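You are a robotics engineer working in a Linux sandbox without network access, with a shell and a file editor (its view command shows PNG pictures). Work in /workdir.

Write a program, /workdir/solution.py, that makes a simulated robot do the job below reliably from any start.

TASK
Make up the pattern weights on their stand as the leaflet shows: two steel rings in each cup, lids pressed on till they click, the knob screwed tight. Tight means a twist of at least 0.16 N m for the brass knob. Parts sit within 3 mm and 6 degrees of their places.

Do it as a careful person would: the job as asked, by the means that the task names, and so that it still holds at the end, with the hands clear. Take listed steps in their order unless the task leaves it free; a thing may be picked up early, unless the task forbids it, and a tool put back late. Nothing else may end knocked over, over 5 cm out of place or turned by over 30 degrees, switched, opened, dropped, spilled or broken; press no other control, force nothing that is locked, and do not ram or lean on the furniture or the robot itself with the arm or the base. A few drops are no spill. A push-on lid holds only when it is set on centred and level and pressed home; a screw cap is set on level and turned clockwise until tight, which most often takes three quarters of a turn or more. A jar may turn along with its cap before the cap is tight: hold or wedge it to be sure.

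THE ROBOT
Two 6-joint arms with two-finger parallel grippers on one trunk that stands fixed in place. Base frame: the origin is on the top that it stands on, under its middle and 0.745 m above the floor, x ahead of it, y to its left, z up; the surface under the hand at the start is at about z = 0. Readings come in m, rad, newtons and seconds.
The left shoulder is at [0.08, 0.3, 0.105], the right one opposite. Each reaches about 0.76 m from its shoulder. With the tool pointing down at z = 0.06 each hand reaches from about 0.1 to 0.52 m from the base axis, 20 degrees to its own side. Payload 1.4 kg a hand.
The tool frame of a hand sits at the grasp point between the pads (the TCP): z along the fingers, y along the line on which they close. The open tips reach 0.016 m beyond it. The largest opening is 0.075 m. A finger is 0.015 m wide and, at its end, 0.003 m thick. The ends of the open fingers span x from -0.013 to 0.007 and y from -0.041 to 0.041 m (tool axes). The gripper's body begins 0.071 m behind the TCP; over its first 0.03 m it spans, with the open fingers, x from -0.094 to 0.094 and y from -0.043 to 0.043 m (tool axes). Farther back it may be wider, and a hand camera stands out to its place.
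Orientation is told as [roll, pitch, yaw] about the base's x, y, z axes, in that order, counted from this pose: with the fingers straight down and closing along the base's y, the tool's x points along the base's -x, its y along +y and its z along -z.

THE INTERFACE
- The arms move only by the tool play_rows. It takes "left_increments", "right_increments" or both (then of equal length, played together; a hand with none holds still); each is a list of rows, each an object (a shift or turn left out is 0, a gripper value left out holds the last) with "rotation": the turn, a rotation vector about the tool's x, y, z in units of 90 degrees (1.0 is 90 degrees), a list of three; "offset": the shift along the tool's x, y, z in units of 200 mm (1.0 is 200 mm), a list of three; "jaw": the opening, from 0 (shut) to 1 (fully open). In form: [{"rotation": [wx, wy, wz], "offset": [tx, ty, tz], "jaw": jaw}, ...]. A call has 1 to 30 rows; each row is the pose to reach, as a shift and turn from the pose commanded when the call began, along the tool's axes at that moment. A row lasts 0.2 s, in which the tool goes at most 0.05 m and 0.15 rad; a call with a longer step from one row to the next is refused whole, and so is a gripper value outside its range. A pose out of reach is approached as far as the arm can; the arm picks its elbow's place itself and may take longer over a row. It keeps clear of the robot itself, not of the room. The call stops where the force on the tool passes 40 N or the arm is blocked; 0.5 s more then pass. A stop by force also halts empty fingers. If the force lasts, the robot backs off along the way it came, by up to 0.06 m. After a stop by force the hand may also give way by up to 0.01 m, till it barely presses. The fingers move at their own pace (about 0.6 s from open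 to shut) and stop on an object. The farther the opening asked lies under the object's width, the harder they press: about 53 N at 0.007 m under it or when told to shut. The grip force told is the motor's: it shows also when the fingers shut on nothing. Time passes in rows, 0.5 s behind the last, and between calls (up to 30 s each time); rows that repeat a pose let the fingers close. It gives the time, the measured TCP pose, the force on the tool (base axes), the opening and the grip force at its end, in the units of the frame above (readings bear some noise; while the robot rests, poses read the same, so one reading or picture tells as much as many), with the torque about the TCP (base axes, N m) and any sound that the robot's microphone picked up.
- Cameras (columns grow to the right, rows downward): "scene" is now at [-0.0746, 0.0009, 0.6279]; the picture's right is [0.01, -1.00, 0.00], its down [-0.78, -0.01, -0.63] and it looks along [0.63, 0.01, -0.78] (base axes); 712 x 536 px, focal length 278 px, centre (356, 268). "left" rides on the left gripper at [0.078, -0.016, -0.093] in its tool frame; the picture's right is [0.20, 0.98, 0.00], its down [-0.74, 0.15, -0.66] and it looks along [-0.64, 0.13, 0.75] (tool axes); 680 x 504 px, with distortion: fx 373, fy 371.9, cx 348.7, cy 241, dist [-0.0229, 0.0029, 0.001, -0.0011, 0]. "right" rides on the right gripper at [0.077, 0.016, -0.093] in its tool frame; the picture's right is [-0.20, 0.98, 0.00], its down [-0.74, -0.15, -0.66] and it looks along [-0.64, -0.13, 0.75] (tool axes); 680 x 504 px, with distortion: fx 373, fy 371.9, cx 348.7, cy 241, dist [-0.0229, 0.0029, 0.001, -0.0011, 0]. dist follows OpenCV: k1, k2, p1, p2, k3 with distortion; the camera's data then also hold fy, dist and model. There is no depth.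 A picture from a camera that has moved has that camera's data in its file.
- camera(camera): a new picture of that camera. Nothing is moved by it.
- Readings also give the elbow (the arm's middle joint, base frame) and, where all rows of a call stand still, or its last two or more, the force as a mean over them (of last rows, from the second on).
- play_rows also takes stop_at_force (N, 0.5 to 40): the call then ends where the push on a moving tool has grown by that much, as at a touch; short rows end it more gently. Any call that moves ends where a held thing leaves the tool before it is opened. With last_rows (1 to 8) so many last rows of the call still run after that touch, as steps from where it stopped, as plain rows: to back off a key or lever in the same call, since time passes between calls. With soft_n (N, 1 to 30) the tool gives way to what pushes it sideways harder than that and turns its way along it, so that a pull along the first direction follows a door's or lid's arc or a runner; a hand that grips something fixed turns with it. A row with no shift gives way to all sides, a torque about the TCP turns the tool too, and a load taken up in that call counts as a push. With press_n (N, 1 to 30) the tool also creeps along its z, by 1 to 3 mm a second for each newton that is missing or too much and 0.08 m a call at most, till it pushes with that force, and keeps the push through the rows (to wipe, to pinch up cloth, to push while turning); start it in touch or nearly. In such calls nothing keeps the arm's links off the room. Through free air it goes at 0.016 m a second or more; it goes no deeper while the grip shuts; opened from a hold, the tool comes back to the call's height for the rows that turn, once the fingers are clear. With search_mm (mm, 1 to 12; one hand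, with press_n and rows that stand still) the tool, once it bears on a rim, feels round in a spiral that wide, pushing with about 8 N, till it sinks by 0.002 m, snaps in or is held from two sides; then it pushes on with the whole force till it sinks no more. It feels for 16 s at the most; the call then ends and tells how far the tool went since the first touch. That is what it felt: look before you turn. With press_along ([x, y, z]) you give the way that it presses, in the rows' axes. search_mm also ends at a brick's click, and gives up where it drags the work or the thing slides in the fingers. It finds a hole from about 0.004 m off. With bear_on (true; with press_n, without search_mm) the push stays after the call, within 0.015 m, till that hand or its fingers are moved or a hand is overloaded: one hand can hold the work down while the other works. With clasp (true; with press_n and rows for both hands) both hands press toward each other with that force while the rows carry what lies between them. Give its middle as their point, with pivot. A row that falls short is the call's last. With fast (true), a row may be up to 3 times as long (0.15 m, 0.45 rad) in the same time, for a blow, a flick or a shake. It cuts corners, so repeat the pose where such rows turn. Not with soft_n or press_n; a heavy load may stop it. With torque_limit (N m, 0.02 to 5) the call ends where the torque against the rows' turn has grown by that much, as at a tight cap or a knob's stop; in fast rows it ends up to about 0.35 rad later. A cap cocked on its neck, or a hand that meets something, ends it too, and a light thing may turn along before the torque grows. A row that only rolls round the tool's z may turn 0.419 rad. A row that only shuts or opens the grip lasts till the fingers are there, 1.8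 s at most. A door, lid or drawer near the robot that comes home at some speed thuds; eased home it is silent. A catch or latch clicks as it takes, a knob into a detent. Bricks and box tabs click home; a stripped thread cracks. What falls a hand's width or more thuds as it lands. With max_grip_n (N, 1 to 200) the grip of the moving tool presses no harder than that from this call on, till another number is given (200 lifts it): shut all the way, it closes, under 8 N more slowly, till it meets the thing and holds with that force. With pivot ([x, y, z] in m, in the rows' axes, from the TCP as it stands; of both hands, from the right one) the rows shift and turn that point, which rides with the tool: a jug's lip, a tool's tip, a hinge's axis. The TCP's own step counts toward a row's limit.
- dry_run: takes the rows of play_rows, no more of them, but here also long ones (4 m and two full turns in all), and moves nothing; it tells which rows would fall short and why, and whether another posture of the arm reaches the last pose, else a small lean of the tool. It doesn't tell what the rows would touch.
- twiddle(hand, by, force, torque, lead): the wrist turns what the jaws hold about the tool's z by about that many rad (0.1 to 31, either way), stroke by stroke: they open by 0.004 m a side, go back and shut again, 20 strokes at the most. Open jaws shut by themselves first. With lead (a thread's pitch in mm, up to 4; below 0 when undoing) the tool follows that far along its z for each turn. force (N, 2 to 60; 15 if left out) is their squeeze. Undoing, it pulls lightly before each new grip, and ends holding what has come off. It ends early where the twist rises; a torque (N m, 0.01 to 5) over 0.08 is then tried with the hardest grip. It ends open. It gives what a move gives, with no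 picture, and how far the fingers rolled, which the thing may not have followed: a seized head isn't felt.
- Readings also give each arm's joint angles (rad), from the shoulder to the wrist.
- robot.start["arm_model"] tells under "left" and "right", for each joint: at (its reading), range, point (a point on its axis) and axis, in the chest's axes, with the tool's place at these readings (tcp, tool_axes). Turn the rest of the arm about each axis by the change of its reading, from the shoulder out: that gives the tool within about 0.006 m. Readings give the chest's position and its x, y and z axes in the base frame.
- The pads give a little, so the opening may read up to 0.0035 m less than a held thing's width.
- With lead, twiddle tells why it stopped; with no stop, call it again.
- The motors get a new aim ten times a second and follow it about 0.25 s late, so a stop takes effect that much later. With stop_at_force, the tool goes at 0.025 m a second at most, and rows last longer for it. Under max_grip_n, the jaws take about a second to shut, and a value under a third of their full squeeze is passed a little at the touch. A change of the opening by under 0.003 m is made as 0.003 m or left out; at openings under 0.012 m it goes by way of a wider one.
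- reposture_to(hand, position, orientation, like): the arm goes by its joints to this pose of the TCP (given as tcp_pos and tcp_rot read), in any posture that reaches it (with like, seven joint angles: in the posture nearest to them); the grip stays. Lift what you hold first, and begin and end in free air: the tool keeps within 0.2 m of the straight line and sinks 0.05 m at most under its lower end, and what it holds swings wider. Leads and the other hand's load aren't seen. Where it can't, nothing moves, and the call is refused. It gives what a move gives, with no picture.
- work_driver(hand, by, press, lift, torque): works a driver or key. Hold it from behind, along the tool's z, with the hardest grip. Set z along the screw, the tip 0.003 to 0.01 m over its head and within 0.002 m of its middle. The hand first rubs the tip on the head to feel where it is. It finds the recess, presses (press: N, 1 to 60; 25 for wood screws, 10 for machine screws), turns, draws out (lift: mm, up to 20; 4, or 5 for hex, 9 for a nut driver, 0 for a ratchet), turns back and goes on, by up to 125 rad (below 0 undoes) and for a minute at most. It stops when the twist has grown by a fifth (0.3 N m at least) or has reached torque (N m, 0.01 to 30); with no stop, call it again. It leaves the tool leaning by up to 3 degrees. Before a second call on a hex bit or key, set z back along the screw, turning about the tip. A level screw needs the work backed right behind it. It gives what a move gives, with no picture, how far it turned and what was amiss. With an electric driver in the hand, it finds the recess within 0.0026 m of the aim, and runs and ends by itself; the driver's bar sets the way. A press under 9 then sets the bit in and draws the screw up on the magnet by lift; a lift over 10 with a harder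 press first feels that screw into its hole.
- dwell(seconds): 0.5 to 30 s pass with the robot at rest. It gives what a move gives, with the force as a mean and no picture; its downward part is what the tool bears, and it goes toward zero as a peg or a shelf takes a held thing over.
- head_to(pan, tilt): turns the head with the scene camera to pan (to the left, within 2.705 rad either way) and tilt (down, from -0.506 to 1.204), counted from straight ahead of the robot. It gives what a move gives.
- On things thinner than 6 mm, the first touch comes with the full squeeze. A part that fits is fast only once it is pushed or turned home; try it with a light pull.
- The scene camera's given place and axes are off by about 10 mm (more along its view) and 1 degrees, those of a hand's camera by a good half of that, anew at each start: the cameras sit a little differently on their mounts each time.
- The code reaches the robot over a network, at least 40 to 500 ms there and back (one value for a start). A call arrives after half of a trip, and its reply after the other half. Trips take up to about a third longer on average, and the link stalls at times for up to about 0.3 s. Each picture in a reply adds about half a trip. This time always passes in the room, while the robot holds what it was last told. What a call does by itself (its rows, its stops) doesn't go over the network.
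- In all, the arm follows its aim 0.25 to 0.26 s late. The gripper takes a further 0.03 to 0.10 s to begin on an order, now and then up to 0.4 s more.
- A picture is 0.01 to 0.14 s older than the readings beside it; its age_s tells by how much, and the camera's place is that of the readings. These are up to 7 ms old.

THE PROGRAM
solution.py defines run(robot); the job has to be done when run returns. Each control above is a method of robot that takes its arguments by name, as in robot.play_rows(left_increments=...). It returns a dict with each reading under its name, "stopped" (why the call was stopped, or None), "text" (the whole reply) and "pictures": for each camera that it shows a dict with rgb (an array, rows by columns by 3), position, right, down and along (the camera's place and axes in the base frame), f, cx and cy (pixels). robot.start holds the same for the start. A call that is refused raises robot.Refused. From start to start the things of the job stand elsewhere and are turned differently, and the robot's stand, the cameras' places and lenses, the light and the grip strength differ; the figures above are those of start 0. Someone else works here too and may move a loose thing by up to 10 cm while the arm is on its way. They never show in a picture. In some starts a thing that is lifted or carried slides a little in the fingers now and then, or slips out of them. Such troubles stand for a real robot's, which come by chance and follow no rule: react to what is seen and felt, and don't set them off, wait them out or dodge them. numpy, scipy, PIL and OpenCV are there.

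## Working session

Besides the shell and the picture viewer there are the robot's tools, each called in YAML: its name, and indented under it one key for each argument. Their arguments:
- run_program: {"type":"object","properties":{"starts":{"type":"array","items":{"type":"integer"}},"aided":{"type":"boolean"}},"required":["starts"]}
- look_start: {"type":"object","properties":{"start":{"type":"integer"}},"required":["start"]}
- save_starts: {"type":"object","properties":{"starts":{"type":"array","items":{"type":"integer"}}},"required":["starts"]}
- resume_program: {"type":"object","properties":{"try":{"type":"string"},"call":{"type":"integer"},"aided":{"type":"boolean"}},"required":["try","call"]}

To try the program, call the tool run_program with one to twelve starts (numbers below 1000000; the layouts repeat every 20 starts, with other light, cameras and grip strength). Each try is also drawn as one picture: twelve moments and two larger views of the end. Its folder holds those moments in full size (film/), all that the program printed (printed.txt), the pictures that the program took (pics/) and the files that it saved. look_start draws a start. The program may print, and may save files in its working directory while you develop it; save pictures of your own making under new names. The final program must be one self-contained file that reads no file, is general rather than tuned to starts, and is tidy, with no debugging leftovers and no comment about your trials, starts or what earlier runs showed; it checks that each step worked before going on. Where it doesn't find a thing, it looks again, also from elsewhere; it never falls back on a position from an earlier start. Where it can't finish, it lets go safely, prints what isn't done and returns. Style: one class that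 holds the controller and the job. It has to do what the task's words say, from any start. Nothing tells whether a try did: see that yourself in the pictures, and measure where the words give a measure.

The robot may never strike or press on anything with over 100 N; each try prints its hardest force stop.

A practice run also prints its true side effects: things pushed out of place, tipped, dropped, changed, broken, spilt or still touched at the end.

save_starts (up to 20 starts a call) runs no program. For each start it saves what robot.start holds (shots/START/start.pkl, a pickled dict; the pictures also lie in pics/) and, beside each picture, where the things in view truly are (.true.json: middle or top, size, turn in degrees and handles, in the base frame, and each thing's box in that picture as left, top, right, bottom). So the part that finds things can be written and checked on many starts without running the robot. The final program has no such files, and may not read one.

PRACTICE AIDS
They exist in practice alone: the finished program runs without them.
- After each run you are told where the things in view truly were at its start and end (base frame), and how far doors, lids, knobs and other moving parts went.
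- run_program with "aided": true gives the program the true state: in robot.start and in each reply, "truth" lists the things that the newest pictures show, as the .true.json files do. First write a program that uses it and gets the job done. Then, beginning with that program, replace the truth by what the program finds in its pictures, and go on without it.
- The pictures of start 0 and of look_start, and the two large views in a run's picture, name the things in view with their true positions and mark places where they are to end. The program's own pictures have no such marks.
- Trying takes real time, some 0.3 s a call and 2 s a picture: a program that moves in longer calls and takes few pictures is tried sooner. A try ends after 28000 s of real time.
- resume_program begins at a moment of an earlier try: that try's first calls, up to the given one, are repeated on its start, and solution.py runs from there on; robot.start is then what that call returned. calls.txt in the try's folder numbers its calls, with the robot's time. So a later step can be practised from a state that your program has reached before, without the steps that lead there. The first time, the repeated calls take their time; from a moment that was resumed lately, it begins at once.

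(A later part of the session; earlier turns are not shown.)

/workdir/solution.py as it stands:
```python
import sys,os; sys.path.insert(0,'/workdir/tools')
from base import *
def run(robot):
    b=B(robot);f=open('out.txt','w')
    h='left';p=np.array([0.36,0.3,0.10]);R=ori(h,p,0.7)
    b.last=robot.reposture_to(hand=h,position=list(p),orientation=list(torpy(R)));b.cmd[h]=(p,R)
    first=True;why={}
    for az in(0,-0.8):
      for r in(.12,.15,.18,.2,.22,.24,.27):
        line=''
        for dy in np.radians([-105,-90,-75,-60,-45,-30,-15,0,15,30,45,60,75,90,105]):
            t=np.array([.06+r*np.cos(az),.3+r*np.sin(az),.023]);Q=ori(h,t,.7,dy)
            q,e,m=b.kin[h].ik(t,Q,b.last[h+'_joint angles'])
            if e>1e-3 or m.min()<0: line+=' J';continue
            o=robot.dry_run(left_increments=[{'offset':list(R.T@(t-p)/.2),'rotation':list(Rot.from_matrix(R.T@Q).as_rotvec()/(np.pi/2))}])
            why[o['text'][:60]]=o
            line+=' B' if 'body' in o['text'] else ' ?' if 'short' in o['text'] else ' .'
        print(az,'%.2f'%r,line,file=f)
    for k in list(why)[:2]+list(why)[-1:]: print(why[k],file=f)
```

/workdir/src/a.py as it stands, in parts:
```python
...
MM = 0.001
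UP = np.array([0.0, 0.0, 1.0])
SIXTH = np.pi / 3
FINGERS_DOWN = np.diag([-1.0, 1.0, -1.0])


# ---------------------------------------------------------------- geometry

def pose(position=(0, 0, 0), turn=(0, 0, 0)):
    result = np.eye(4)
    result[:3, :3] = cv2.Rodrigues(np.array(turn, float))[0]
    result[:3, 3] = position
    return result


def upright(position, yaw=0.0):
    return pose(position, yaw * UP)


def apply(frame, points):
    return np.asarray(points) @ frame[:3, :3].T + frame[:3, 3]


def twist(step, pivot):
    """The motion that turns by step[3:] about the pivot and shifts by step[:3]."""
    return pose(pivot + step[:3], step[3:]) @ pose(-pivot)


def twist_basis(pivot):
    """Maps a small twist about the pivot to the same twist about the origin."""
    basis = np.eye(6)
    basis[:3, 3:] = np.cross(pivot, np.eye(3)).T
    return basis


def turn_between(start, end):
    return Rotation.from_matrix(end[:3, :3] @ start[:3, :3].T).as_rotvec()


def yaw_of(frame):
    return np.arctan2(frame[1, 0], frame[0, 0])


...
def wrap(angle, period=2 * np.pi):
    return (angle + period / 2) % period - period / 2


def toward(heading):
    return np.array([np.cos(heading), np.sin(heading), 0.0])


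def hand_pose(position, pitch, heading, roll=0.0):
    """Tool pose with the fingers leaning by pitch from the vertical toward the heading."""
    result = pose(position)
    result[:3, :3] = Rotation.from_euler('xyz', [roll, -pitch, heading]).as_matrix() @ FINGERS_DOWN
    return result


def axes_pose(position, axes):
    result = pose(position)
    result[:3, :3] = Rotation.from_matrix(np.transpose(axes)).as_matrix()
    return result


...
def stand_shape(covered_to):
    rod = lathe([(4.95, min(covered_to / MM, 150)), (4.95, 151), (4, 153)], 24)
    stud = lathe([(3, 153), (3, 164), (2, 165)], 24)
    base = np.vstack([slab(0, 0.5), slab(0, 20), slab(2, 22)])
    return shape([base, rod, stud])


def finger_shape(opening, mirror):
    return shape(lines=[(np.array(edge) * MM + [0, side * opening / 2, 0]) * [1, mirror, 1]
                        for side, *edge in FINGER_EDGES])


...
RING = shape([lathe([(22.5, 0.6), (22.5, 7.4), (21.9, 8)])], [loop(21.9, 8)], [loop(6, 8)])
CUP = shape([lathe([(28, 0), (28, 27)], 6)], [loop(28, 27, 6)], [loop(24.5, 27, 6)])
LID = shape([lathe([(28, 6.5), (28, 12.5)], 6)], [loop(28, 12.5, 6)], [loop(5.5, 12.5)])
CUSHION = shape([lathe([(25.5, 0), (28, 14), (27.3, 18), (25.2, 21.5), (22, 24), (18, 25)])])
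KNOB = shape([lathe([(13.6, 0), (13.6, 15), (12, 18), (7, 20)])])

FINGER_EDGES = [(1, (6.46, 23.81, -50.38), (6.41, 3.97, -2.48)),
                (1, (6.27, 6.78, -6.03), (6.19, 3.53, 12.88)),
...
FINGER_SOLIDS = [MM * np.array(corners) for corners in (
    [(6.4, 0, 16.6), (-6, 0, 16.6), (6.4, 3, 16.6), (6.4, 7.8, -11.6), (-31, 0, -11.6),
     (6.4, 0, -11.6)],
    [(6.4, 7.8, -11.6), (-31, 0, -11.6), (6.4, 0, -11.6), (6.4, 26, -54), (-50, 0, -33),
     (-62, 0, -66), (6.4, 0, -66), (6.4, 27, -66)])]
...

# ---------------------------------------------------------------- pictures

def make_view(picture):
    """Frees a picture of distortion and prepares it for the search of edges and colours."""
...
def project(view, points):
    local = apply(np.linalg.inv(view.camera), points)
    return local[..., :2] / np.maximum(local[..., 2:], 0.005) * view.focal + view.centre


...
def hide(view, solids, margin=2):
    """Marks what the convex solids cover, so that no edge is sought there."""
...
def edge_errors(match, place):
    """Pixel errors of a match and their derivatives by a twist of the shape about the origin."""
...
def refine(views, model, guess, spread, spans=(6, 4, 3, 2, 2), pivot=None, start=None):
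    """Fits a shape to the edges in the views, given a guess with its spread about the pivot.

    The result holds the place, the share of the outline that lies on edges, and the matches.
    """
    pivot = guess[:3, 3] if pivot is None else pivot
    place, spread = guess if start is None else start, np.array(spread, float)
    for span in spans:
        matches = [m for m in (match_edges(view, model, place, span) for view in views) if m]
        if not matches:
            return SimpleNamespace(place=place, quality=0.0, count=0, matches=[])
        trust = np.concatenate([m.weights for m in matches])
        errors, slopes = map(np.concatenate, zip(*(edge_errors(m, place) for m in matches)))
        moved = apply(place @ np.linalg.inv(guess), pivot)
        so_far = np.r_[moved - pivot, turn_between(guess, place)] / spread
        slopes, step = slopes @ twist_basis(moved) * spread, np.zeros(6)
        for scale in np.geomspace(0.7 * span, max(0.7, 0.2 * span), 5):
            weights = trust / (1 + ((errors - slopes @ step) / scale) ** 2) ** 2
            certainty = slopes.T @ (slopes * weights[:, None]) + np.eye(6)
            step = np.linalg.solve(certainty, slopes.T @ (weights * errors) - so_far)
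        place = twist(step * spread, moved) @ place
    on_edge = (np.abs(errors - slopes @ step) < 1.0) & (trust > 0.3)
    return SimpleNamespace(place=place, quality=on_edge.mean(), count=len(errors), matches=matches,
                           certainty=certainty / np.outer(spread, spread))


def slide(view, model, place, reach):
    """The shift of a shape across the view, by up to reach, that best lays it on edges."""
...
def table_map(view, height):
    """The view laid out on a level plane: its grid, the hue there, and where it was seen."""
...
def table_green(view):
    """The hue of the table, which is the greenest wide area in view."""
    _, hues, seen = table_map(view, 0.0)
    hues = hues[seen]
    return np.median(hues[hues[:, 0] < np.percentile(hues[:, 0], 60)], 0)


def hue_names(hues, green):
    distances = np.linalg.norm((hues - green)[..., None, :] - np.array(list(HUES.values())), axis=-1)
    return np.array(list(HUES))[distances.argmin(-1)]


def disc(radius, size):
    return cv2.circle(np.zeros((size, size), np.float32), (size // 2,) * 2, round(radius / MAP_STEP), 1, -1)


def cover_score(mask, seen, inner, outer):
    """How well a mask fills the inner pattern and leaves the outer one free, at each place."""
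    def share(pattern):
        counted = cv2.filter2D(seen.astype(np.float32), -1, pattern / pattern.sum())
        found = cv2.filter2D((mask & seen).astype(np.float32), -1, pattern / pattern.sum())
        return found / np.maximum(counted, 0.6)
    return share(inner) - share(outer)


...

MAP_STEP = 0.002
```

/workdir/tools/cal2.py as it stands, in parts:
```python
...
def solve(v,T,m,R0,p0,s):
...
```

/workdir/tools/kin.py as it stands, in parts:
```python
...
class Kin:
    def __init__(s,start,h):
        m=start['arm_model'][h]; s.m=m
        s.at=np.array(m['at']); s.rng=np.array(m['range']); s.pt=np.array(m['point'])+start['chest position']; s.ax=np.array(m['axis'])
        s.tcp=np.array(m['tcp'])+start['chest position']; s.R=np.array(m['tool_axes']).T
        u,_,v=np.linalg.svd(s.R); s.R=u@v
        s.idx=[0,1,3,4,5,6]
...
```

```bash
cd /workdir && python3 - <<'E'
s=open('src/a.py').read()
s=s.replace("""    on_edge = (np.abs(errors - slopes @ step) < 1.0) & (trust > 0.3)
""","""    on_edge = (np.abs(errors - slopes @ step) < 1.0) & (trust > 0.3)
    for match in matches:
        match.weights, weights = np.split(weights, [len(match.weights)])
""")
a=s.index("def cover_score");b=s.index("MAP_STEP = 0.002\n")
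s=s[:a]+'''def share_under(pattern, mask, seen):
    """The share of a pattern that the mask fills, for each place of the pattern on the map."""
    counted, found = (cv2.filter2D(np.float32(layer), -1, np.float32(pattern / pattern.sum()))
                      for layer in (seen, mask & seen))
    return found / np.maximum(counted, 0.6)


def colour_spots(view, green):
    """Round patches that may be parts, as (hue, place, score), the likeliest first."""
    grid, hues, seen = table_map(view, 0.016)
    names, spots = hue_names(hues, green), []
    for hue, radius in {kind.hue: kind.width / 2 for kind in KINDS.values()}.items():
        around = disc(radius + 0.018, 51) - disc(radius + 0.008, 51)
        score = (share_under(disc(radius, 51), names == hue, seen)
                 - 0.6 * share_under(around, names == hue, seen)
                 - 0.4 * share_under(around, names != 'green', seen))
        score = cv2.GaussianBlur(score, (0, 0), 1.5)
        is_top = (score > 0.3) & (score == cv2.dilate(score, disc(0.03, 31).astype(np.uint8)))
        spots += [(hue, point, value) for point, value in zip(grid[is_top], score[is_top])]
    return sorted(spots, key=lambda spot: -spot[2])


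def stand_spot(view, green):
    """Rough place of the stand, from the grey rectangle of its base, with a score up to 1."""
    grid, hues, seen = (layer[::2, ::2] for layer in table_map(view, 0.016))
    grey, best = hue_names(hues, green) == 'grey', (-1.0, None)
    across = 2 * MAP_STEP * np.stack(np.mgrid[-35:36, -35:36], -1)
    for yaw in np.arange(0, np.pi, 0.04):
        beyond = (np.abs(across @ upright(UP, yaw)[:2, :2]) - [0.095, 0.065]).max(2)
        score = (share_under((beyond < 0) & (beyond > -0.02), grey, seen)
                 - share_under((beyond > 0.004) & (beyond < 0.016), grey, seen))
        if score.max() > best[0]:
            best = score.max(), upright(grid.reshape(-1, 3)[score.argmax()] * [1, 1, 0], yaw)
    return best


# ---------------------------------------------------------------- kinematics

def chain(arm, joints):
    """The tool pose at these joint angles and each joint's twist about the origin."""
    frame, points, axes = np.eye(4), [], []
    for point, axis, change in zip(arm.points, arm.axes, joints - arm.zero):
        points.append(apply(frame, point))
        axes.append(frame[:3, :3] @ axis)
        joint = pose(turn=axis * change)
        joint[:3, 3] = point - joint[:3, :3] @ point
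        frame = frame @ joint
    return frame @ arm.tool, np.c_[np.cross(points, axes), axes].T


def tool_pose(arm, joints):
    """Where the tool truly is when the joints read these angles."""
    return pose(arm.errors[6:9]) @ chain(arm, joints + arm.errors[:6])[0]


def camera_pose(arm, joints):
    """Where the hand camera truly is, and how its pose changes with the arm's errors."""
    tool, screws = chain(arm, joints + arm.errors[:6])
    tool = pose(arm.errors[6:9]) @ tool
    camera = tool @ twist(arm.errors[9:], arm.mount[:3, 3]) @ arm.mount
    mount = twist_basis(camera[:3, 3]) @ np.kron(np.eye(2), tool[:3, :3])
    return camera, np.c_[screws, np.eye(6, 3), mount]


def solve_joints(arm, target, near=None, margin=0.06):
    """Joint readings that bring the tool truly to the target, or None if it is out of reach."""
    target = pose(-arm.errors[6:9]) @ target
    joints = np.r_[bearing(arm, target[:3, 3]), RAISED] if near is None else near + arm.errors[:6]
    for _ in range(30):
        tool, screws = chain(arm, joints)
        miss = np.r_[target[:3, 3] - tool[:3, 3], 0.2 * turn_between(tool, target)]
        if np.linalg.norm(miss) < 2e-5:
            joints = joints - arm.errors[:6]
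            free = np.minimum(joints - arm.limits[:, 0], arm.limits[:, 1] - joints)
            return joints if free.min() > margin and joints[2] > 0.4 else None
        slopes = twist_basis(-tool[:3, 3]) @ screws * [[1], [1], [1], [0.2], [0.2], [0.2]]
        step = np.linalg.solve(slopes.T @ slopes + 1e-5 * np.eye(6), slopes.T @ miss)
        joints = joints + step * min(1, 0.4 / np.abs(step).max())
    return None


def bearing(arm, point):
    return np.arctan2(point[1] - arm.points[0][1], point[0] - arm.points[0][0])


def flat_distance(one, other):
    return np.linalg.norm((np.asarray(one) - other)[..., :2], axis=-1)


'''
s=s.replace("FINGER_EDGES = [(1,",'''

def part_kind(model, hue, side, width, height, pinch, count=1, hexagonal=False):
    """A part is taken by the given hand with the fingertips pinch above its underside."""
    return SimpleNamespace(shape=model, hue=hue, side=side, width=width * MM, height=height * MM,
                           pinch=pinch * MM, count=count, hexagonal=hexagonal,
                           radius=width * MM * (0.58 if hexagonal else 0.5))


COLOURS = {'white': 'grey', 'wooden': 'wood', 'purple': 'purple'}
KINDS = {
    **{f'{colour} cup': part_kind(CUP, hue, 'left', 56, 27, 16, hexagonal=True)
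       for colour, hue in COLOURS.items()},
    **{f'{colour} lid': part_kind(LID, hue, 'left', 56, 13, 7, hexagonal=True)
       for colour, hue in COLOURS.items()},
    'ring': part_kind(RING, 'grey', 'right', 45, 8, 1, count=6),
    'pincushion': part_kind(CUSHION, 'red', 'right', 56, 25, 8),
    'knob': part_kind(KNOB, 'brass', 'right', 28, 20, 5),
}

FINGER_EDGES = [(1,''',1)
s=s.replace("FINGERS_DOWN = np.diag([-1.0, 1.0, -1.0])\n","""FINGERS_DOWN = np.diag([-1.0, 1.0, -1.0])
MAP_STEP = 0.002

TRAY_FLOOR, BASE_TOP, ROD_TOP = 0.005, 0.022, 0.165
FULL_OPENING = 0.075
FINGERTIP = np.array([6.4, 0.0, 16.5]) * MM          # the lowest corner of the leaning pads
JOINTS = [0, 1, 3, 4, 5, 6]
RAISED = np.array([-0.45, 1.85, 1.0, 1.57, 0.0])     # joints 2 to 6 with the hand high and near
TRAIL = np.array([5, 9, 12, 12, 9, 7]) * 1e-3        # how far friction keeps a joint behind
ARM_SPREAD = np.array([0.015] * 3 + [0.06] * 3 + [0.015] * 3 + [0.005] * 3 + [0.007] * 3)
VIEW_SPREAD = np.array([0.0003] * 3 + [0.002] * 3)
# Balls (tool frame: x, y, z, radius) around the fingers, the body's plate and the camera.
HAND_BALLS = np.array([[0, 0, 5, 42], [-20, 0, -40, 55], [-44, 0, -85, 75], [85, 0, -102, 32]]) * MM
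""")
open('src/a.py','w').write(s)
E
cat > src/b.py <<'E'
# ---------------------------------------------------------------- the controller and the job

class PatternWeights:
    """Controls both arms and makes up the weights."""

    def __init__(self, robot):
        self.robot = robot
        self.reply = robot.start
        self.arms = {side: self.make_arm(side) for side in ('left', 'right')}
        self.greens = {}
        self.things = []
        self.sightings = []
        self.stand = None
        self.stack_top = BASE_TOP

    def make_arm(self, side):
        model, mirror = self.reply['arm_model'][side], 1 if side == 'right' else -1
        chest = axes_pose(self.reply['chest position'], self.reply['chest axes'])
        axes = np.array(model['axis'])[JOINTS] @ chest[:3, :3].T
        arm = SimpleNamespace(
            side=side, mirror=mirror, errors=np.zeros(15), mount_prior=None, held=None, jaw=FULL_OPENING,
            zero=np.array(model['at'])[JOINTS], limits=np.array(model['range'])[JOINTS],
            points=apply(chest, np.array(model['point'])[JOINTS]),
            axes=axes / np.linalg.norm(axes, axis=1, keepdims=True),
            tool=chest @ axes_pose(model['tcp'], model['tool_axes']),
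            mount=axes_pose([0.0773, 0.016 * mirror, -0.0933],
                            [(-0.2027 * mirror, 0.9792, 0), (-0.7385, -0.1529 * mirror, -0.6567),
                             (-0.6431, -0.133 * mirror, 0.7541)]))
        self.rest_aim(arm)
        return arm

    # ------------------------------------------------------------ readings and motion

    def joints(self, arm):
        return np.array(self.reply[f'{arm.side}_joint angles'])[JOINTS]

    def tool(self, arm):
        return tool_pose(arm, self.joints(arm))

    def opening(self, arm):
        return self.reply[f'{arm.side}_opening']

    def rest_aim(self, arm):
        """After a stop the robot counts its next rows from where the arm has got to."""
        arm.aim = self.joints(arm)
        arm.command = chain(arm, arm.aim)[0]
        arm.trailing = np.zeros(6)

    def play(self, arm, path, lead=True, **options):
        """Sends one row for each set of joint angles; tells whether all of them were played."""
        for first in range(0, len(path), 30):
            rows, start = [], arm.command
            for joints in path[first:first + 30]:
                arm.trailing = np.clip(arm.trailing + (joints - arm.aim) / 0.006, -1, 1) * lead
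                arm.aim = joints
                arm.command = chain(arm, joints + TRAIL * arm.trailing)[0]
                step = np.linalg.inv(start) @ arm.command
                rows.append({'offset': (step[:3, 3] / 0.2).tolist(), 'jaw': arm.jaw / FULL_OPENING,
                             'rotation': (turn_between(np.eye(4), step) / (np.pi / 2)).tolist()})
            self.reply = self.robot.play_rows(**{f'{arm.side}_increments': rows}, **options)
            if self.reply['stopped'] or 'as far as the arm can' in self.reply['text']:
                self.rest_aim(arm)
                return False
        return True

    @staticmethod
    def swing_path(arm, start, end, pace=0.03):
        """Joint angles, one set a row, that ease from start to end."""
        tools = [chain(arm, joints)[0] for joints in np.linspace(start, end, 9)]
        need = max(max(np.linalg.norm(b[:3, 3] - a[:3, 3]), 0.3 * np.linalg.norm(turn_between(a, b)))
                   for a, b in zip(tools, tools[1:]))
        count = int(np.ceil(8 * need / pace)) + 1
        strides = np.r_[0.5, np.ones(count - 1), 0.5]
        return [start + (end - start) * share for share in np.cumsum(strides) / strides.sum()]

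    def line(self, arm, target, pace=0.015, **options):
        """Moves the tool straight to the target; tells whether it got there unstopped."""
        start = tool_pose(arm, arm.aim)
        step = np.r_[target[:3, 3] - start[:3, 3], turn_between(start, target)]
        count = int(max(np.linalg.norm(step[:3]), 0.15 * np.linalg.norm(step[3:])) / pace) + 1
        path = [arm.aim]
        for share in np.arange(1, count + 1) / count:
            path.append(solve_joints(arm, twist(step * share, start[:3, 3]) @ start, path[-1], 0.0))
            if path[-1] is None:
                return False
        return self.play(arm, path[1:], **options)

    def shift(self, arm, offset, **options):
        return self.line(arm, pose(offset) @ tool_pose(arm, arm.aim), **options)

    def settle(self, arm, target, within=0.001):
        """Brings the tool to a nearby target, with a dying shake that frees the joints of friction."""
        for _ in range(3):
            goal = solve_joints(arm, target, arm.aim, 0.0)
            if goal is None:
                return False
            shake = [goal + TRAIL * size * (-1) ** (row // 2)
                     for row, size in enumerate(np.linspace(2.0, 0.5, 18))]
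            if not self.play(arm, self.swing_path(arm, arm.aim, goal)[:-1] + shake + [goal], lead=False):
                return False
            arm.command = chain(arm, (goal + self.joints(arm)) / 2)[0]
            if np.linalg.norm(self.tool(arm)[:3, 3] - target[:3, 3]) < within:
                break
        return True

    def set_jaw(self, arm, opening, **options):
        arm.jaw = float(np.clip(opening, 0, FULL_OPENING))
        self.play(arm, [arm.aim] * 3, **options)

    def obstacles(self, skip=None):
        """Upright cylinders (x, y, radius, top) around what stands on the table."""
        found = [(0, 0, 9, 0.013)]
        found += [(*thing.place[:2, 3], thing.kind.radius, thing.place[2, 3] + thing.kind.height)
                  for thing in self.things if thing is not skip]
        if self.stand:
            centre = self.stand.place[:2, 3]
            found += [(*centre, 0.008, ROD_TOP), (*centre, 0.033, self.stack_top)]
            found += [(*apply(self.stand.place, [x, y, 0])[:2], 0.047, BASE_TOP)
                      for x in (-0.063, 0, 0.063) for y in (-0.032, 0.032)]
        return np.array(found)

    @staticmethod
    def clearance(tool, balls, obstacles):
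        centres = apply(tool, balls[:, :3])[:, None]
        beside = np.maximum(flat_distance(centres[..., :2], obstacles[:, :2]) - obstacles[:, 2], 0)
        above = np.maximum(centres[..., 2] - obstacles[:, 3], 0)
        return (np.hypot(beside, above) - balls[:, 3:]).min()

    @staticmethod
    def clears_arm(arm, joints):
        """The camera, on its stalk, has to stay off the arm's own base."""
        return flat_distance((chain(arm, joints)[0] @ arm.mount)[:3, 3], arm.points[0]) > 0.13

    def reachable(self, arm, target):
        joints = solve_joints(arm, target)
        return joints if joints is not None and self.clears_arm(arm, joints) else None

    def swing(self, arm, goal):
        """Swings the arm to these joint angles, by way of a raised posture where needed."""
        obstacles = self.obstacles()
        start = arm.aim
        up, down = np.r_[start[0], RAISED], np.r_[goal[0], RAISED]
        paths, scores = [], []
        for stops in ([goal], [up, goal], [down, goal], [up, down, goal]):
            path = sum((self.swing_path(arm, a, b) for a, b in zip([start] + stops, stops)), [])
            gaps = [self.clearance(tool_pose(arm, joints), HAND_BALLS, obstacles) for joints in [start] + path]
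            paths.append(path)
            scores.append(min(min(gaps) - min(0.025, gaps[0] - 0.002, gaps[-1] - 0.002), 0)
                          - 0.01 * (not all(self.clears_arm(arm, joints) for joints in path)))
            if scores[-1] == 0:
                break
        return self.play(arm, paths[int(np.argmax(scores))])

    def travel(self, arm, target):
        goal = solve_joints(arm, target, margin=0.02)
        return goal is not None and self.swing(arm, goal)

    def park(self, arm, outward=0.4):
        goal = np.r_[-outward * arm.mirror, RAISED]
        if np.abs(goal - arm.aim).max() > 0.05:
            self.swing(arm, goal)

    def vantage(self, arm, point, pitch, swivel=0.0, distance=0.24, lift=0.0):
        """Joint angles, as near to the wish as can be, from which the camera sees a point.

        The point shows beyond the fingertips, or with lift so many radians nearer to them.
        """
        obstacles = self.obstacles()
        changes = [(lean, turn, farther) for lean in np.arange(-0.75, 0.5, 0.15)
                   for turn in np.arange(-1.6, 1.7, 0.2) for farther in (-0.05, 0, 0.05)]
        for lean, turn, farther in sorted(changes, key=lambda c: 2 * abs(c[0]) + abs(c[1]) + 6 * abs(c[2])):
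            heading, slant = bearing(arm, point) + swivel + turn, pitch + lean + 0.4 + lift
            eye = point + (distance + farther) * (np.cos(slant) * UP - np.sin(slant) * toward(heading))
            target = hand_pose((0, 0, 0), pitch + lean, heading)
            target[:3, 3] = eye - apply(target, arm.mount[:3, 3])
            if flat_distance(eye, arm.points[0]) > 0.12 and self.clearance(target, HAND_BALLS, obstacles) > 0.03:
                joints = self.reachable(arm, target)
                if joints is not None:
                    return joints
        return None

    # ------------------------------------------------------------ seeing

    def scene_view(self):
        view = make_view(self.robot.camera(camera='scene')['pictures']['scene'])
        self.greens.setdefault('scene', table_green(view))
        return view

    def hand_view(self, arm):
        view = make_view(self.robot.camera(camera=arm.side)['pictures'][arm.side])
        view.joints = self.joints(arm)
        if arm.mount_prior is None:
            self.find_mount(arm, view)
        view.camera = camera_pose(arm, view.joints)[0]
        hide(view, self.finger_solids(arm), 4)
        view.hidden[415:] = True
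        if arm.side not in self.greens:
            self.greens[arm.side] = table_green(view)
        return view

    def finger_solids(self, arm):
        tool, half = self.tool(arm), [0, self.opening(arm) / 2, 0]
        return [apply(tool, (solid + half) * [1, side, 1]) for solid in FINGER_SOLIDS for side in (1, -1)]

    def find_mount(self, arm, view):
        """Finds how the camera sits on the hand from where it sees the fingers."""
        view.camera = arm.mount
        fingers, eye = finger_shape(self.opening(arm), arm.mirror), arm.mount[:3, 3]
        starts = [slide(view, fingers, pose(arm.mount[:3, 2] * depth), 0.016)[1]
                  for depth in (-0.01, -0.005, 0, 0.005, 0.01)]
        fit = max((refine([view], fingers, np.eye(4), ARM_SPREAD[9:], (10, 8, 5, 3, 2, 2), eye, start)
                   for start in starts), key=lambda result: result.quality)
        correction = np.linalg.inv(fit.place)
        arm.errors[9:] = np.r_[apply(correction, eye) - eye, turn_between(np.eye(4), correction)]
        arm.mount_prior = arm.errors[9:].copy(), fit.certainty
        return fit

    @staticmethod
    def fit_part(view, kind, point, doubt=1.0, reach=0.016):
        """Fits a part that stands near the point; doubt widens the spread of height and tilt."""
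        yaws = np.arange(8) * SIXTH / 8 if kind.hexagonal else [0.0]
        guess = max((slide(view, kind.shape, upright([*point[:2], TRAY_FLOOR], yaw), reach) for yaw in yaws),
                    key=lambda result: result[0])[1]
        eye = view.camera[:3, 3]
        guess[:3, 3] = eye + (guess[:3, 3] - eye) * (TRAY_FLOOR - eye[2]) / (guess[2, 3] - eye[2])
        return refine([view], kind.shape, guess, [0.01, 0.01, 0.002 * doubt, 0.01 * doubt, 0.01 * doubt, 0.1])

    def parts_in(self, view, green, doubt=1.0):
        """The parts that a view shows, each with its name and fit."""
        found = []
        for hue, point, _ in colour_spots(view, green):
            if np.linalg.norm(point - view.camera[:3, 3]) > 0.42:
                continue
            fits = {name: self.fit_part(view, kind, point, doubt) for name, kind in KINDS.items() if kind.hue == hue}
            name = max(fits, key=lambda key: fits[key].quality)
            fit = fits[name]
            if fit.quality > 0.55 and fit.count > 25 and all(
                    flat_distance(fit.place[:3, 3], other.place[:3, 3]) > 0.025 for _, other in found):
                found.append((name, fit))
        return found

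    def note_part(self, name, place):
        """Enters a part in the map, or gives the entry that it already has."""
        for thing in self.things:
            if thing.name == name and flat_distance(thing.place[:3, 3], place[:3, 3]) < 0.03:
                return thing
        thing = SimpleNamespace(name=name, kind=KINDS[name], place=upright([*place[:2, 3], TRAY_FLOOR], yaw_of(place)))
        self.things.append(thing)
        return thing

    def fit_stand(self, view, reach, doubt=1.0):
        model, place = stand_shape(self.stack_top), self.stand.place
        spread = [reach, reach, 0.002 * doubt, 0.006 * doubt, 0.006 * doubt, 2 * reach]
        if reach < 0.005:
            return refine([view], model, place, spread, (8, 5, 3, 2, 2))
        steps = np.arange(-reach, reach + 0.001, 0.01)
        along = toward(np.arctan2(*(place[1::-1, 3] - view.camera[1::-1, 3])))
        starts = sorted((slide(view, model, pose(step * along) @ place @ upright((0, 0, 0), yaw), reach)
                         for step in steps for yaw in (-0.05, 0, 0.05)), key=lambda result: -result[0])
        return max((refine([view], model, place, spread, (12, 9, 6, 4, 3, 2, 2), start=start)
                    for _, start in starts[:4]), key=lambda result: result.quality)

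    # ------------------------------------------------------------ calibration

    def sight(self, arm, view, doubt, with_stand):
        """Takes what a view shows into the calibration."""
        pairs = []
        for name, fit in self.parts_in(view, self.greens[arm.side], doubt):
            thing, match = self.note_part(name, fit.place), fit.matches[0]
            turned = yaw_of(fit.place) - yaw_of(thing.place)
            if thing.kind.hexagonal:
                turned -= wrap(turned, SIXTH)
            match.points = apply(upright((0, 0, 0), turned), match.points)
            pairs.append((thing, match))
        if with_stand:
            fit = self.fit_stand(view, 0.05, doubt)
            if fit.quality > 0.55:
                pairs.append((self.stand, fit.matches[0]))
        self.sightings.append(SimpleNamespace(arm=arm, view=view, pairs=pairs, jitter=np.zeros(6)))
        view.image = view.slopes = None
        self.adjust()

    def adjust(self):
        """Fits the arms' errors and the things' places to all sightings, and drops false ones."""
        while True:
            for _ in range(4):
                misfits = self.adjust_once()
            worst = max(misfits, key=lambda misfit: misfit[0], default=(0.0,))
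            if worst[0] < 2.0:
                return
            worst[1].pairs = [pair for pair in worst[1].pairs if pair is not worst[2]]

    def adjust_once(self):
        arms = list(self.arms.values())
        things = list({id(thing): thing for s in self.sightings for thing, _ in s.pairs}.values())
        sizes = [15] * len(arms) + [3] * len(things) + [6] * len(self.sightings)
        owners = arms + things + self.sightings
        columns = {id(owner): slice(end - size, end) for owner, size, end in zip(owners, sizes, np.cumsum(sizes))}
        normal, pull, misfits = np.eye(sum(sizes)), np.zeros(sum(sizes)), []
        for arm in arms:
            certainty, expected = np.diag(ARM_SPREAD ** -2), np.zeros(15)
            if arm.mount_prior:
                expected[9:], certainty[9:, 9:] = arm.mount_prior
            normal[columns[id(arm)], columns[id(arm)]] = certainty
            pull[columns[id(arm)]] = certainty @ (expected - arm.errors)
        for sighting in self.sightings:
            own = columns[id(sighting)]
            normal[own, own], pull[own] = np.diag(VIEW_SPREAD ** -2), -sighting.jitter / VIEW_SPREAD ** 2
            camera, by_errors = camera_pose(sighting.arm, sighting.view.joints)
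            sighting.view.camera = twist(sighting.jitter, camera[:3, 3]) @ camera
            for pair in sighting.pairs:
                thing, match = pair
                errors, slopes = edge_errors(match, thing.place)
                basis = np.zeros((6, len(pull)))
                basis[:, columns[id(sighting.arm)]] = -by_errors
                basis[:, own] = -twist_basis(camera[:3, 3])
                basis[:, columns[id(thing)]] = twist_basis(thing.place[:3, 3])[:, [0, 1, 5]]
                if thing is not self.stand and not thing.kind.hexagonal:
                    basis[:, columns[id(thing)].stop - 1] = 0
                weighted = slopes.T * match.weights / 2
                normal += basis.T @ (weighted @ slopes) @ basis
                pull += basis.T @ (weighted @ errors)
                misfits.append((np.sqrt(np.average(errors ** 2, weights=match.weights)), sighting, pair))
        step = np.linalg.solve(normal, pull)
        for arm in arms:
            arm.errors += step[columns[id(arm)]]
        for sighting in self.sightings:
            sighting.jitter += step[columns[id(sighting)]]
        for thing in things:
            x, y, yaw = step[columns[id(thing)]]
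            thing.place = upright(thing.place[:3, 3] + [x, y, 0], yaw_of(thing.place) + yaw)
        return misfits

    def calibrate(self):
        for arm in self.arms.values():
            self.play(arm, self.swing_path(arm, arm.aim, np.r_[arm.aim[0], RAISED]))
            self.park(arm, 0.9)
        view = self.scene_view()
        score, place = stand_spot(view, self.greens['scene'])
        self.stand = SimpleNamespace(place=place)
        spots = np.array([point for _, point, value in colour_spots(view, self.greens['scene']) if value > 0.55])
        for arm in self.arms.values():
            own = spots[(place[1, 3] - spots[:, 1]) * arm.mirror > 0.08]
            middle = np.median(own, 0)
            views = [(middle, 0.1, 0.0, 0.25), (middle, 0.3, 0.5, 0.22), (middle, 0.3, -0.5, 0.22),
                     (middle, 0.65, 0.0, 0.17)]
            for index, wish in enumerate(views):
                goal = self.vantage(arm, *wish)
                if goal is not None and self.swing(arm, goal):
                    self.sight(arm, self.hand_view(arm), 5 if index < 2 else 2, False)
            for pitch, swivel in ((0.6, 0.0), (0.75, 0.55), (0.75, -0.55)):
                goal = self.vantage(arm, self.stand.place[:3, 3] + 0.07 * UP, pitch, swivel, 0.25, 0.1)
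                if goal is not None and self.swing(arm, goal):
                    self.sight(arm, self.hand_view(arm), 3, True)
            self.park(arm)
E
cat > src/dev.py <<'E'


import pickle, time, traceback, os
np.set_printoptions(suppress=True, precision=1, linewidth=200)
NAMES={'cup':'weight cup','lid':'weight lid','ring':'steel ring','pincushion':'ring pincushion','knob':'brass knob'}
class Spy:
    def __init__(s,robot):
        s.robot=robot;s.start=robot.start;s.Refused=robot.Refused;s.n=0;s.log=[];s.truth=robot.start.get('truth',[]);s.f=open('log.txt','w');s.last=robot.start;s.truths=list(s.truth)
    def say(s,*a):
        print(f'[{s.n}]',*a,file=s.f,flush=True)
    def __getattr__(s,k):
        def call(**kw):
            r=getattr(s.robot,k)(**kw);s.n+=1
            if 'truth' in r and r.get('pictures'): s.truth=r['truth'];s.truths+=r['truth']
            if k=='camera': s.log.append((s.n,k,kw,r,s.last))
            elif k!='dry_run':
                s.last=r
                ex=[l for l in r['text'].split('\n') if not l.startswith(('left','right','time','chest','head')) or 'reach' in l]
                if ex or r['stopped']: s.say('  !',k,{a:b for a,b in kw.items() if 'incre' not in a},r['stopped'],ex)
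            return r
        return call
def overlay(view,fits,name,image=None):
    im=cv2.resize((view.image if image is None else image).astype(np.uint8)[:,:,::-1],None,fx=2,fy=2,interpolation=cv2.INTER_CUBIC)
    for fit in fits:
        for m in fit.matches:
            if m.view is view:
                for u,w in zip(project(view,apply(fit.place,m.points)),m.weights):
                    cv2.circle(im,tuple((u*2+.5).round().astype(int).tolist()),1,(0,255,0) if w>.3 else (0,0,255),-1)
    cv2.imwrite(name,im[::-1,::-1])
class Dev(PatternWeights):
    def say(s,*a): s.robot.say(*a)
    def find_mount(s,arm,view):
        f=super().find_mount(arm,view);s.say('mount',arm.side,'%.2f'%f.quality,arm.errors[9:]*1e3);return f
    def parts_in(s,view,green,doubt=1.0):
        r=super().parts_in(view,green,doubt);s.say(' parts',' '.join('%s:%.2f'%(n,f.quality) for n,f in r));s.fits=[f for n,f in r];return r
    def fit_stand(s,view,*a,**k):
        f=super().fit_stand(view,*a,**k);s.say(' stand q %.2f n %d'%(f.quality,f.count),(f.place[:3,3]-s.stand.place[:3,3])*1e3);s.fits=getattr(s,'fits',[])+[f];return f
    def sight(s,arm,view,doubt,ws):
        image=view.image;cam=view.camera.copy();super().sight(arm,view,doubt,ws)
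        c=view.camera;view.camera=cam;overlay(view,s.fits,f'o{s.robot.n:03d}.jpg',image);view.camera=c
        s.say('sight',arm.side,len(s.sightings[-1].pairs),'deg',np.degrees(arm.errors[:6]),'mm',arm.errors[6:9]*1e3,'jit',s.sightings[-1].jitter*1e3)
    def true_of(s,name,p,pool=None):
        c=[t for t in (s.robot.truths[::-1] if pool is None else pool) if t['name']==NAMES.get(name.split()[-1],name)]
        return min(c,key=lambda t:round(np.linalg.norm(np.array(t['centre'][:2])-p[:2])/.03)) if c else None
    def report(s):
        for t in s.things+[s.stand]:
            n=getattr(t,'name','weight stand');q=s.true_of(n,t.place[:3,3])
            s.say('  map',n,t.place[:2,3]*1e3,*((((t.place[:2,3]-q['centre'][:2])*1e3),'%.1f'%np.degrees(wrap(yaw_of(t.place)-np.radians(q['yaw']),SIXTH))) if q else ()))
def run(robot):
    spy=Spy(robot);t0=time.time()
    try: experiment(Dev(spy))
    except Exception:
        spy.say(traceback.format_exc());print(traceback.format_exc()[-600:])
    spy.say('end',spy.last['time'],time.time()-t0)
    pickle.dump((robot.start,spy.log),open('log.pkl','wb'))
E
cat > src/exp.py <<'E'
def experiment(j):
    j.calibrate(); j.report()
    arm=j.arms['right']
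    rng=np.random.default_rng(0)
    for i in range(8):
        p=np.array([rng.uniform(.3,.38),rng.uniform(-.4,-.25),.12]);T=hand_pose(p,.65,bearing(arm,p)+rng.uniform(-.4,.4))
        j.travel(arm,T);e0=(j.tool(arm)[:3,3]-p)*1e3;n=j.robot.n
        j.settle(arm,T);e1=(j.tool(arm)[:3,3]-p)*1e3;n=j.robot.n-n
        kw={'stop_at_force':10} if i%2 else {}
        j.shift(arm,-.03*UP,**kw);e2=(j.tool(arm)[:3,3]-p+.03*UP)*1e3
        j.shift(arm,-.01*UP,**kw);e3=(j.tool(arm)[:3,3]-p+.04*UP)*1e3
        j.say('move',e0,e1,n,e2,e3,j.reply['right_force'])
E
cat > build.sh <<'E'
#!/bin/bash
# dev build: ./build.sh ; final build: ./build.sh final
cd /workdir
if [ "$1" = final ]; then cat src/a.py src/b.py src/c.py src/z.py > solution.py
else cat src/a.py src/b.py $(ls src/c.py 2>/dev/null) src/dev.py $(ls src/dev2.py 2>/dev/null) src/exp.py > solution.py; fi
python3 -c "import ast;ast.parse(open('/workdir/solution.py').read())"
E
chmod +x build.sh; ./build.sh; python3 - <<'E'
import sys,pickle; sys.path.insert(0,'/workdir')
from solution import *
np.set_printoptions(precision=3)
st=pickle.load(open('/workdir/shots/3/start.pkl','rb'))
j=PatternWeights(SimpleNamespace(start=st));arm=j.arms['right']
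T=chain(arm,np.r_[0,RAISED])[0];print(T,(T@arm.mount)[:3,3])
for r in(.28,.3):
  for z in(.22,.25): print(r,z,solve_joints(arm,hand_pose([.06+r,-.3,z],.6,0)))
for s in range(0,40,4):
  st=pickle.load(open(f'/workdir/shots/{s}/start.pkl','rb'));j=PatternWeights(SimpleNamespace(start=st))
  for h in j.arms:
    f=j.find_mount(j.arms[h],make_view(st['pictures'][h]));print(s,h,'%.2f'%f.quality,f.count,j.arms[h].errors[9:]*1e3,end=' | ')
  print()
E
```

```text
[[-0.737 -0.     0.675  0.326]
 [ 0.     1.     0.001 -0.3  ]
 [-0.675  0.001 -0.737  0.236]
 [ 0.     0.     0.     1.   ]] [ 0.206 -0.284  0.253]
0.28 0.22 [-0.    -0.295  1.759  1.077  1.57  -0.   ]
0.28 0.25 [-0.    -0.249  1.598  1.193  1.57  -0.   ]
0.3 0.22 [-0.    -0.223  1.707  1.057  1.57  -0.   ]
0.3 0.25 [-0.    -0.179  1.545  1.176  1.57  -0.   ]
0 left 0.90 223 [-7.312 -0.969  2.705 -0.071  4.218 -0.959] | 0 right 0.88 239 [-8.416  2.819  8.845 -6.301  0.243 -1.8  ] | 
4 left 0.89 219 [-0.286 -1.586  4.191  4.83   3.874 -0.027] | 4 right 0.90 199 [ 2.89   4.242 -3.444 -3.048  0.898 -7.087] | 
8 left 0.90 211 [ 1.047 -2.821  1.844  9.168 -7.053 -3.874] | 8 right 0.89 225 [-5.014 -2.278  5.161  0.968  2.627  1.363] | 
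12 left 0.89 202 [ 1.694  1.788 -3.585 -2.215  0.931 -1.79 ] | 12 right 0.89 215 [ 2.553 -1.049  3.556 -9.51  -3.109 -0.476] | 
16 left 0.91 198 [ 0.607  1.101 -5.688 -5.254  4.803  0.514] | 16 right 0.88 199 [ 5.956  0.43  -2.208  1.233 -3.645 -6.006] | 
20 left 0.90 199 [ 3.437 -5.249 -2.555 -7.543 -2.189  0.854] | 20 right 0.89 205 [ -3.57    0.984  -3.234 -12.09   -3.369  -0.169] | 
24 left 0.88 219 [-3.748  6.985  2.24  -8.714 -5.375  4.121] | 24 right 0.89 207 [  3.308  -1.03    0.06  -10.564  -0.417  -2.807] | 
28 left 0.89 203 [ 2.334 -6.819 -0.903 -0.569  3.515  2.948] | 28 right 0.89 212 [ 2.136  4.859  3.383  2.181 -7.454 -3.327] | 
32 left 0.88 214 [-5.666  4.888 -1.747  3.376 10.413 -1.131] | 32 right 0.88 236 [-6.481  1.547  8.621 -4.507  3.533 -8.833] | 
36 left 0.90 195 [ 3.395 -3.007 -5.269 -3.233 -0.7    1.946] | 36 right 0.90 207 [-5.39   2.129 -3.563 -3.846 16.356  2.245] | 
```

```bash
cd /workdir && sed -i 's/^RAISED = .*/RAISED = np.array([-0.27, 1.68, 1.13, 1.57, 0.0])   # joints 2 to 6 with the hand high and near/' src/a.py && ./build.sh
```

```text
(no output)
```

run_program:
  starts: [17]
  aided: true

```text
start 17: the program ran to its end; ended at 222 s after 74 calls; force stops 0; side effects: none; picture: runs/010_start17/film.png
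truly, at the start (base frame, m): weight stand middle [0.338, 0.038, 0.083], turned -100.0 degrees; weight cup middle [0.267, 0.246, 0.018], turned -81.0 degrees; steel ring middle [0.271, -0.152, 0.009], turned -97.0 degrees; steel ring middle [0.366, -0.164, 0.009], turned -97.0 degrees; steel ring middle [0.263, -0.224, 0.009], turned -97.0 degrees; steel ring middle [0.357, -0.235, 0.009], turned -97.0 degrees; weight cup middle [0.252, 0.337, 0.018], turned -81.0 degrees; steel ring middle [0.254, -0.295, 0.009], turned -97.0 degrees; steel ring middle [0.348, -0.307, 0.009], turned -97.0 degrees; ring pincushion middle [0.34, -0.375, 0.018], turned -97.0 degrees; weight lid middle [0.35, 0.353, 0.012], turned -81.0 degrees; weight lid middle [0.366, 0.262, 0.012], turned -81.0 degrees; weight lid middle [0.335, 0.444, 0.012], turned -81.0 degrees; brass knob middle [0.246, -0.364, 0.015], turned -97.0 degrees; cup tray middle [0.301, 0.345, 0.007], turned -81.0 degrees; ring tray middle [0.308, -0.263, 0.007], turned -97.0 degrees
truly, at the end (base frame, m): weight stand middle [0.338, 0.038, 0.083], turned -100.0 degrees; weight cup middle [0.267, 0.246, 0.018], turned -81.0 degrees; steel ring middle [0.271, -0.152, 0.009], turned -97.0 degrees; steel ring middle [0.366, -0.164, 0.009], turned -97.0 degrees; weight cup middle [0.237, 0.427, 0.018], turned -81.0 degrees; steel ring middle [0.263, -0.224, 0.009], turned -97.0 degrees; steel ring middle [0.357, -0.235, 0.009], turned -97.0 degrees; weight cup middle [0.252, 0.337, 0.018], turned -81.0 degrees; steel ring middle [0.254, -0.295, 0.009], turned -97.0 degrees; steel ring middle [0.348, -0.307, 0.009], turned -97.0 degrees; ring pincushion middle [0.34, -0.375, 0.018], turned -97.0 degrees; weight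 lid middle [0.35, 0.353, 0.012], turned -81.0 degrees; weight lid middle [0.366, 0.262, 0.012], turned -81.0 degrees; weight lid middle [0.335, 0.444, 0.012], turned -81.0 degrees; brass knob middle [0.246, -0.364, 0.015], turned -97.0 degrees; ring tray middle [0.308, -0.263, 0.007], turned -97.0 degrees
```

```bash
cd /workdir && cat runs/009*/log.txt
```

```text
cat: 'runs/009*/log.txt': No such file or directory
```

```bash
cd /workdir && cut -c1-220 runs/010*/log.txt
```

```text
[7] mount left 0.89 [ 0.2  0.3  1.9 -3.3 -6.3  9.5]
[7]  parts wooden lid:0.78 purple lid:0.73 purple cup:0.89 wooden cup:0.86 white lid:0.95 white cup:0.69 white lid:0.57
[7] sight left 7 deg [0.  0.1 0.1 1.9 0.7 0. ] mm [ 0. -0.  2.] jit [ 0. -0.  0.  0.  0. -0.]
[9]  parts wooden lid:0.93 purple lid:0.89 purple cup:0.79 white lid:0.90 wooden cup:0.77 white lid:0.95
[9] sight left 6 deg [-0.   0.7  0.5  1.2  1.1 -2.7] mm [-0.  -0.   5.2] jit [-0.4 -0.1 -0.1 -1.7  3.3  4.6]
[11]  parts purple lid:0.93 purple cup:0.90 wooden lid:0.91 white lid:0.88 white cup:0.70
[11] sight left 4 deg [-0.   1.   1.1  0.8  1.5 -1.4] mm [-0.   0.   7.9] jit [-0.3 -0.1 -0.2  1.   4.3  1.8]
[13]  parts wooden lid:0.80 white lid:0.79 purple lid:0.95 purple cup:0.76 white lid:0.88 wooden cup:0.58
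[13] sight left 6 deg [-0.   0.9  1.   1.   1.8 -1. ] mm [ 0.  -0.   7.4] jit [0.2 0.3 0.2 1.  0.2 1.6]
[15]  parts ring:0.72 ring:0.98 knob:0.83
[15]  stand q 0.61 n 297 [-4.9 10.9 14.7]
[15] sight left 3 deg [ 0.   1.2  1.1  1.2  2.1 -0.8] mm [-0.  -0.   6.9] jit [-0.  -0.  -2.1 14.8  9.6 -0. ]
[17]  parts ring:0.88 wooden lid:0.91
[17]  stand q 0.81 n 266 [-7.   4.4 -1. ]
[17] sight left 3 deg [-0.1  0.6 -1.6  4.5  2.2 -0.7] mm [-0.   0.  -6.7] jit [ 0.5 -0.4  0.3  0.2 -4.9  1. ]
[19]  parts 
[19]  stand q 0.81 n 258 [-3.   1.6 -0. ]
[19] sight left 1 deg [-0.   0.1 -1.7  4.8  2.1 -1.3] mm [ 0.   0.  -9.1] jit [-0.2 -0.6 -0.3  0.3 -6.9  2.8]
[22] mount right 0.89 [-3.2 -2.5  0.5 -8.8  1.2  4.6]
[22]  parts ring:0.98 ring:0.94 ring:0.88 ring:0.77 ring:0.92 pincushion:0.81 knob:0.72 ring:0.91
[22] sight right 8 deg [0.  0.4 0.3 4.9 0.9 0.9] mm [3.6 6.  0.6] jit [ 0.   0.   0.  -0.   0.1 -0. ]
[24]  parts ring:0.86 ring:0.92 ring:0.87 pincushion:0.96 ring:0.95 ring:0.91 ring:1.00
[24] sight right 7 deg [-1.7 -0.3  0.6  4.4  0.9  2.7] mm [ 7.5 22.  -1.9] jit [-0.1 -0.1 -0.3 -2.6  0.9  1.6]
[26]  parts ring:0.87 knob:0.87 ring:0.86 ring:0.93 pincushion:0.89 ring:1.00
[26] sight right 6 deg [-2.5  0.   0.7  4.4  0.6  1.1] mm [ 9.8 24.4 -0.5] jit [-0.5  0.2 -0.1  1.6  3.3 -2.8]
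[28]  parts ring:0.77 ring:0.61 ring:0.89 knob:0.64
[28] sight right 4 deg [-2.9 -0.   0.7  4.6  0.6  0.7] mm [10.8 25.5 -0.7] jit [ 0.1  0.1 -0.1 -0.7 -0.   0.3]
[30]  parts 
[30]  stand q 0.55 n 281 [ 6.5 17.9 23.5]
[30] sight right 0 deg [-2.9 -0.   0.7  4.6  0.6  0.7] mm [10.8 25.5 -0.7] jit [0. 0. 0. 0. 0. 0.]
[32]  parts ring:0.60
[32]  stand q 0.90 n 229 [ 6.6 15.8  2.7]
[32] sight right 2 deg [-0.5 -0.5  0.9  4.6  0.9 -0.6] mm [ 4.8  4.7 -1.6] jit [ 0.2 -0.3 -0.3 -6.3 -3.1 -0.9]
[34]  parts ring:0.61 wooden lid:0.95
[34]  stand q 0.87 n 268 [0.5 5.3 2.9]
[34] sight right 3 deg [-0.4 -0.2  1.7  3.8  0.8 -0.9] mm [4.2 3.3 2.5] jit [-0.4 -0.4 -0.4 -8.2 -0.1 -3.6]
[35]   map wooden lid [346.3 259.2] [-19.7  -2.8] 0.2
[35]   map purple lid [317.9 440.9] [-17.1  -3.1] -0.2
[35]   map purple cup [233.6 334.2] [-18.4  -2.8] -0.1
[35]   map wooden cup [219.  425.2] [-18.   -1.8] 0.0
[35]   map white lid [332.1 349.9] [-17.9  -3.1] -0.1
[35]   map white cup [260.5 248.2] [-6.5  2.2] -0.2
[35]   map white lid [456.6 164.5] [ 90.6 -97.5] 26.8
[35]   map white lid [257.4 253.6] [-108.6   -8.4] -0.3
[35]   map ring [ 250.7 -152.5] [-20.3  -0.5] -23.0
[35]   map ring [ 344.8 -163.2] [-21.2   0.8] -22.8
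[35]   map knob [527.8 202. ] [281.8 566. ] -22.9
[35]   map ring [ 337.3 -234.6] [-19.7   0.4] -23.5
[35]   map ring [ 329.7 -306. ] [-18.3   1. ] -23.3
[35]   map ring [ 243.2 -224. ] [-19.8   0. ] -23.8
[35]   map ring [ 235.4 -295.7] [-18.6  -0.7] -23.8
[35]   map ring [ 250.9 -152.4] [-20.1  -0.4] -24.7
[35]   map pincushion [ 322.8 -374.9] [-17.2   0.1] -22.1
[35]   map knob [ 228.4 -365. ] [-17.6  -1. ] -22.8
[35]   map ring [304.3 167.6] [-61.7 331.6] -23.0
[35]   map weight stand [321.1  36.6] [-16.9  -1.4] 0.9
[40] move [-0.6 -0.3 -0.3] [-0.6 -0.7  0.1] 2 [-1.  -0.  -0.8] [-0.6  0.5 -0.4] [-0.6, -1.0, 0.9]
[44] move [3.  0.4 5.6] [0.7 0.5 0.1] 1 [-0.8  0.9 -0.3] [-0.9  0.9 -1.5] [0.6, -0.7, 0.1]
[48] move [-0.   0.3 -0.8] [-0.4 -0.1 -0. ] 1 [-0.7 -0.7 -0.3] [-0.8 -0.4 -1.1] [-0.7, -0.5, 1.4]
[52] move [ 0.2  0.2 -0.1] [ 0.4 -0.6  0.2] 1 [-0.8 -0.5 -1.7] [-0.9 -0.6 -0.4] [0.5, 0.9, 0.7]
[58] move [ 0.1  1.1 -0.4] [ 0.2 -1.8  0.2] 3 [-1.3 -0.1 -0.2] [-1.7 -0.3  0.1] [-0.5, -0.9, 0.1]
[64] move [-1.  -0.2 -0.3] [0.2 1.  0.5] 3 [ 0.6  0.1 -0.5] [ 0.3 -0.4 -0.3] [-0.5, 0.9, 0.7]
[68] move [ 0.7 -1.1  0.3] [-0.5 -0.5 -0.5] 1 [-0.3 -0.1  0.2] [-0.6 -0.1 -0.9] [0.4, -0.1, 0.9]
[74] move [ 0.9 -0.6  2.1] [ 0.5 -0.1  0.5] 3 [ 0.   0.1 -1.4] [-0.5 -0.4 -1.4] [-0.5, 0.1, 1.6]
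[74] end 221.3 76.88434052467346
```

```bash
cd /workdir && cat > tools/ov.py <<'E'
import sys,glob,cv2,numpy as np
d=glob.glob(f'/workdir/runs/{sys.argv[1]}*')[0];cols=int(sys.argv[2]);w=int(sys.argv[3]);ims=[]
for a in sys.argv[4:]:
    for f in sorted(glob.glob(f'{d}/{a}*.jpg')+glob.glob(f'{d}/{a}*.png')):
        im=cv2.imread(f)
        if '/pics/' in f and 'scene' not in f: im=im[::-1,::-1]
        im=cv2.resize(im,(w,w*504//680),interpolation=cv2.INTER_AREA);cv2.putText(im,f.split('/')[-1][:-4],(5,15),0,.5,(0,255,255),1);ims.append(im)
while len(ims)%cols: ims.append(ims[0]*0)
cv2.imwrite('/workdir/my/t.png',np.vstack([np.hstack(ims[i:i+cols]) for i in range(0,len(ims),cols)]))
E
python3 tools/ov.py 010 2 800 o009 o015 o030 o034
```

```text
(no output)
```

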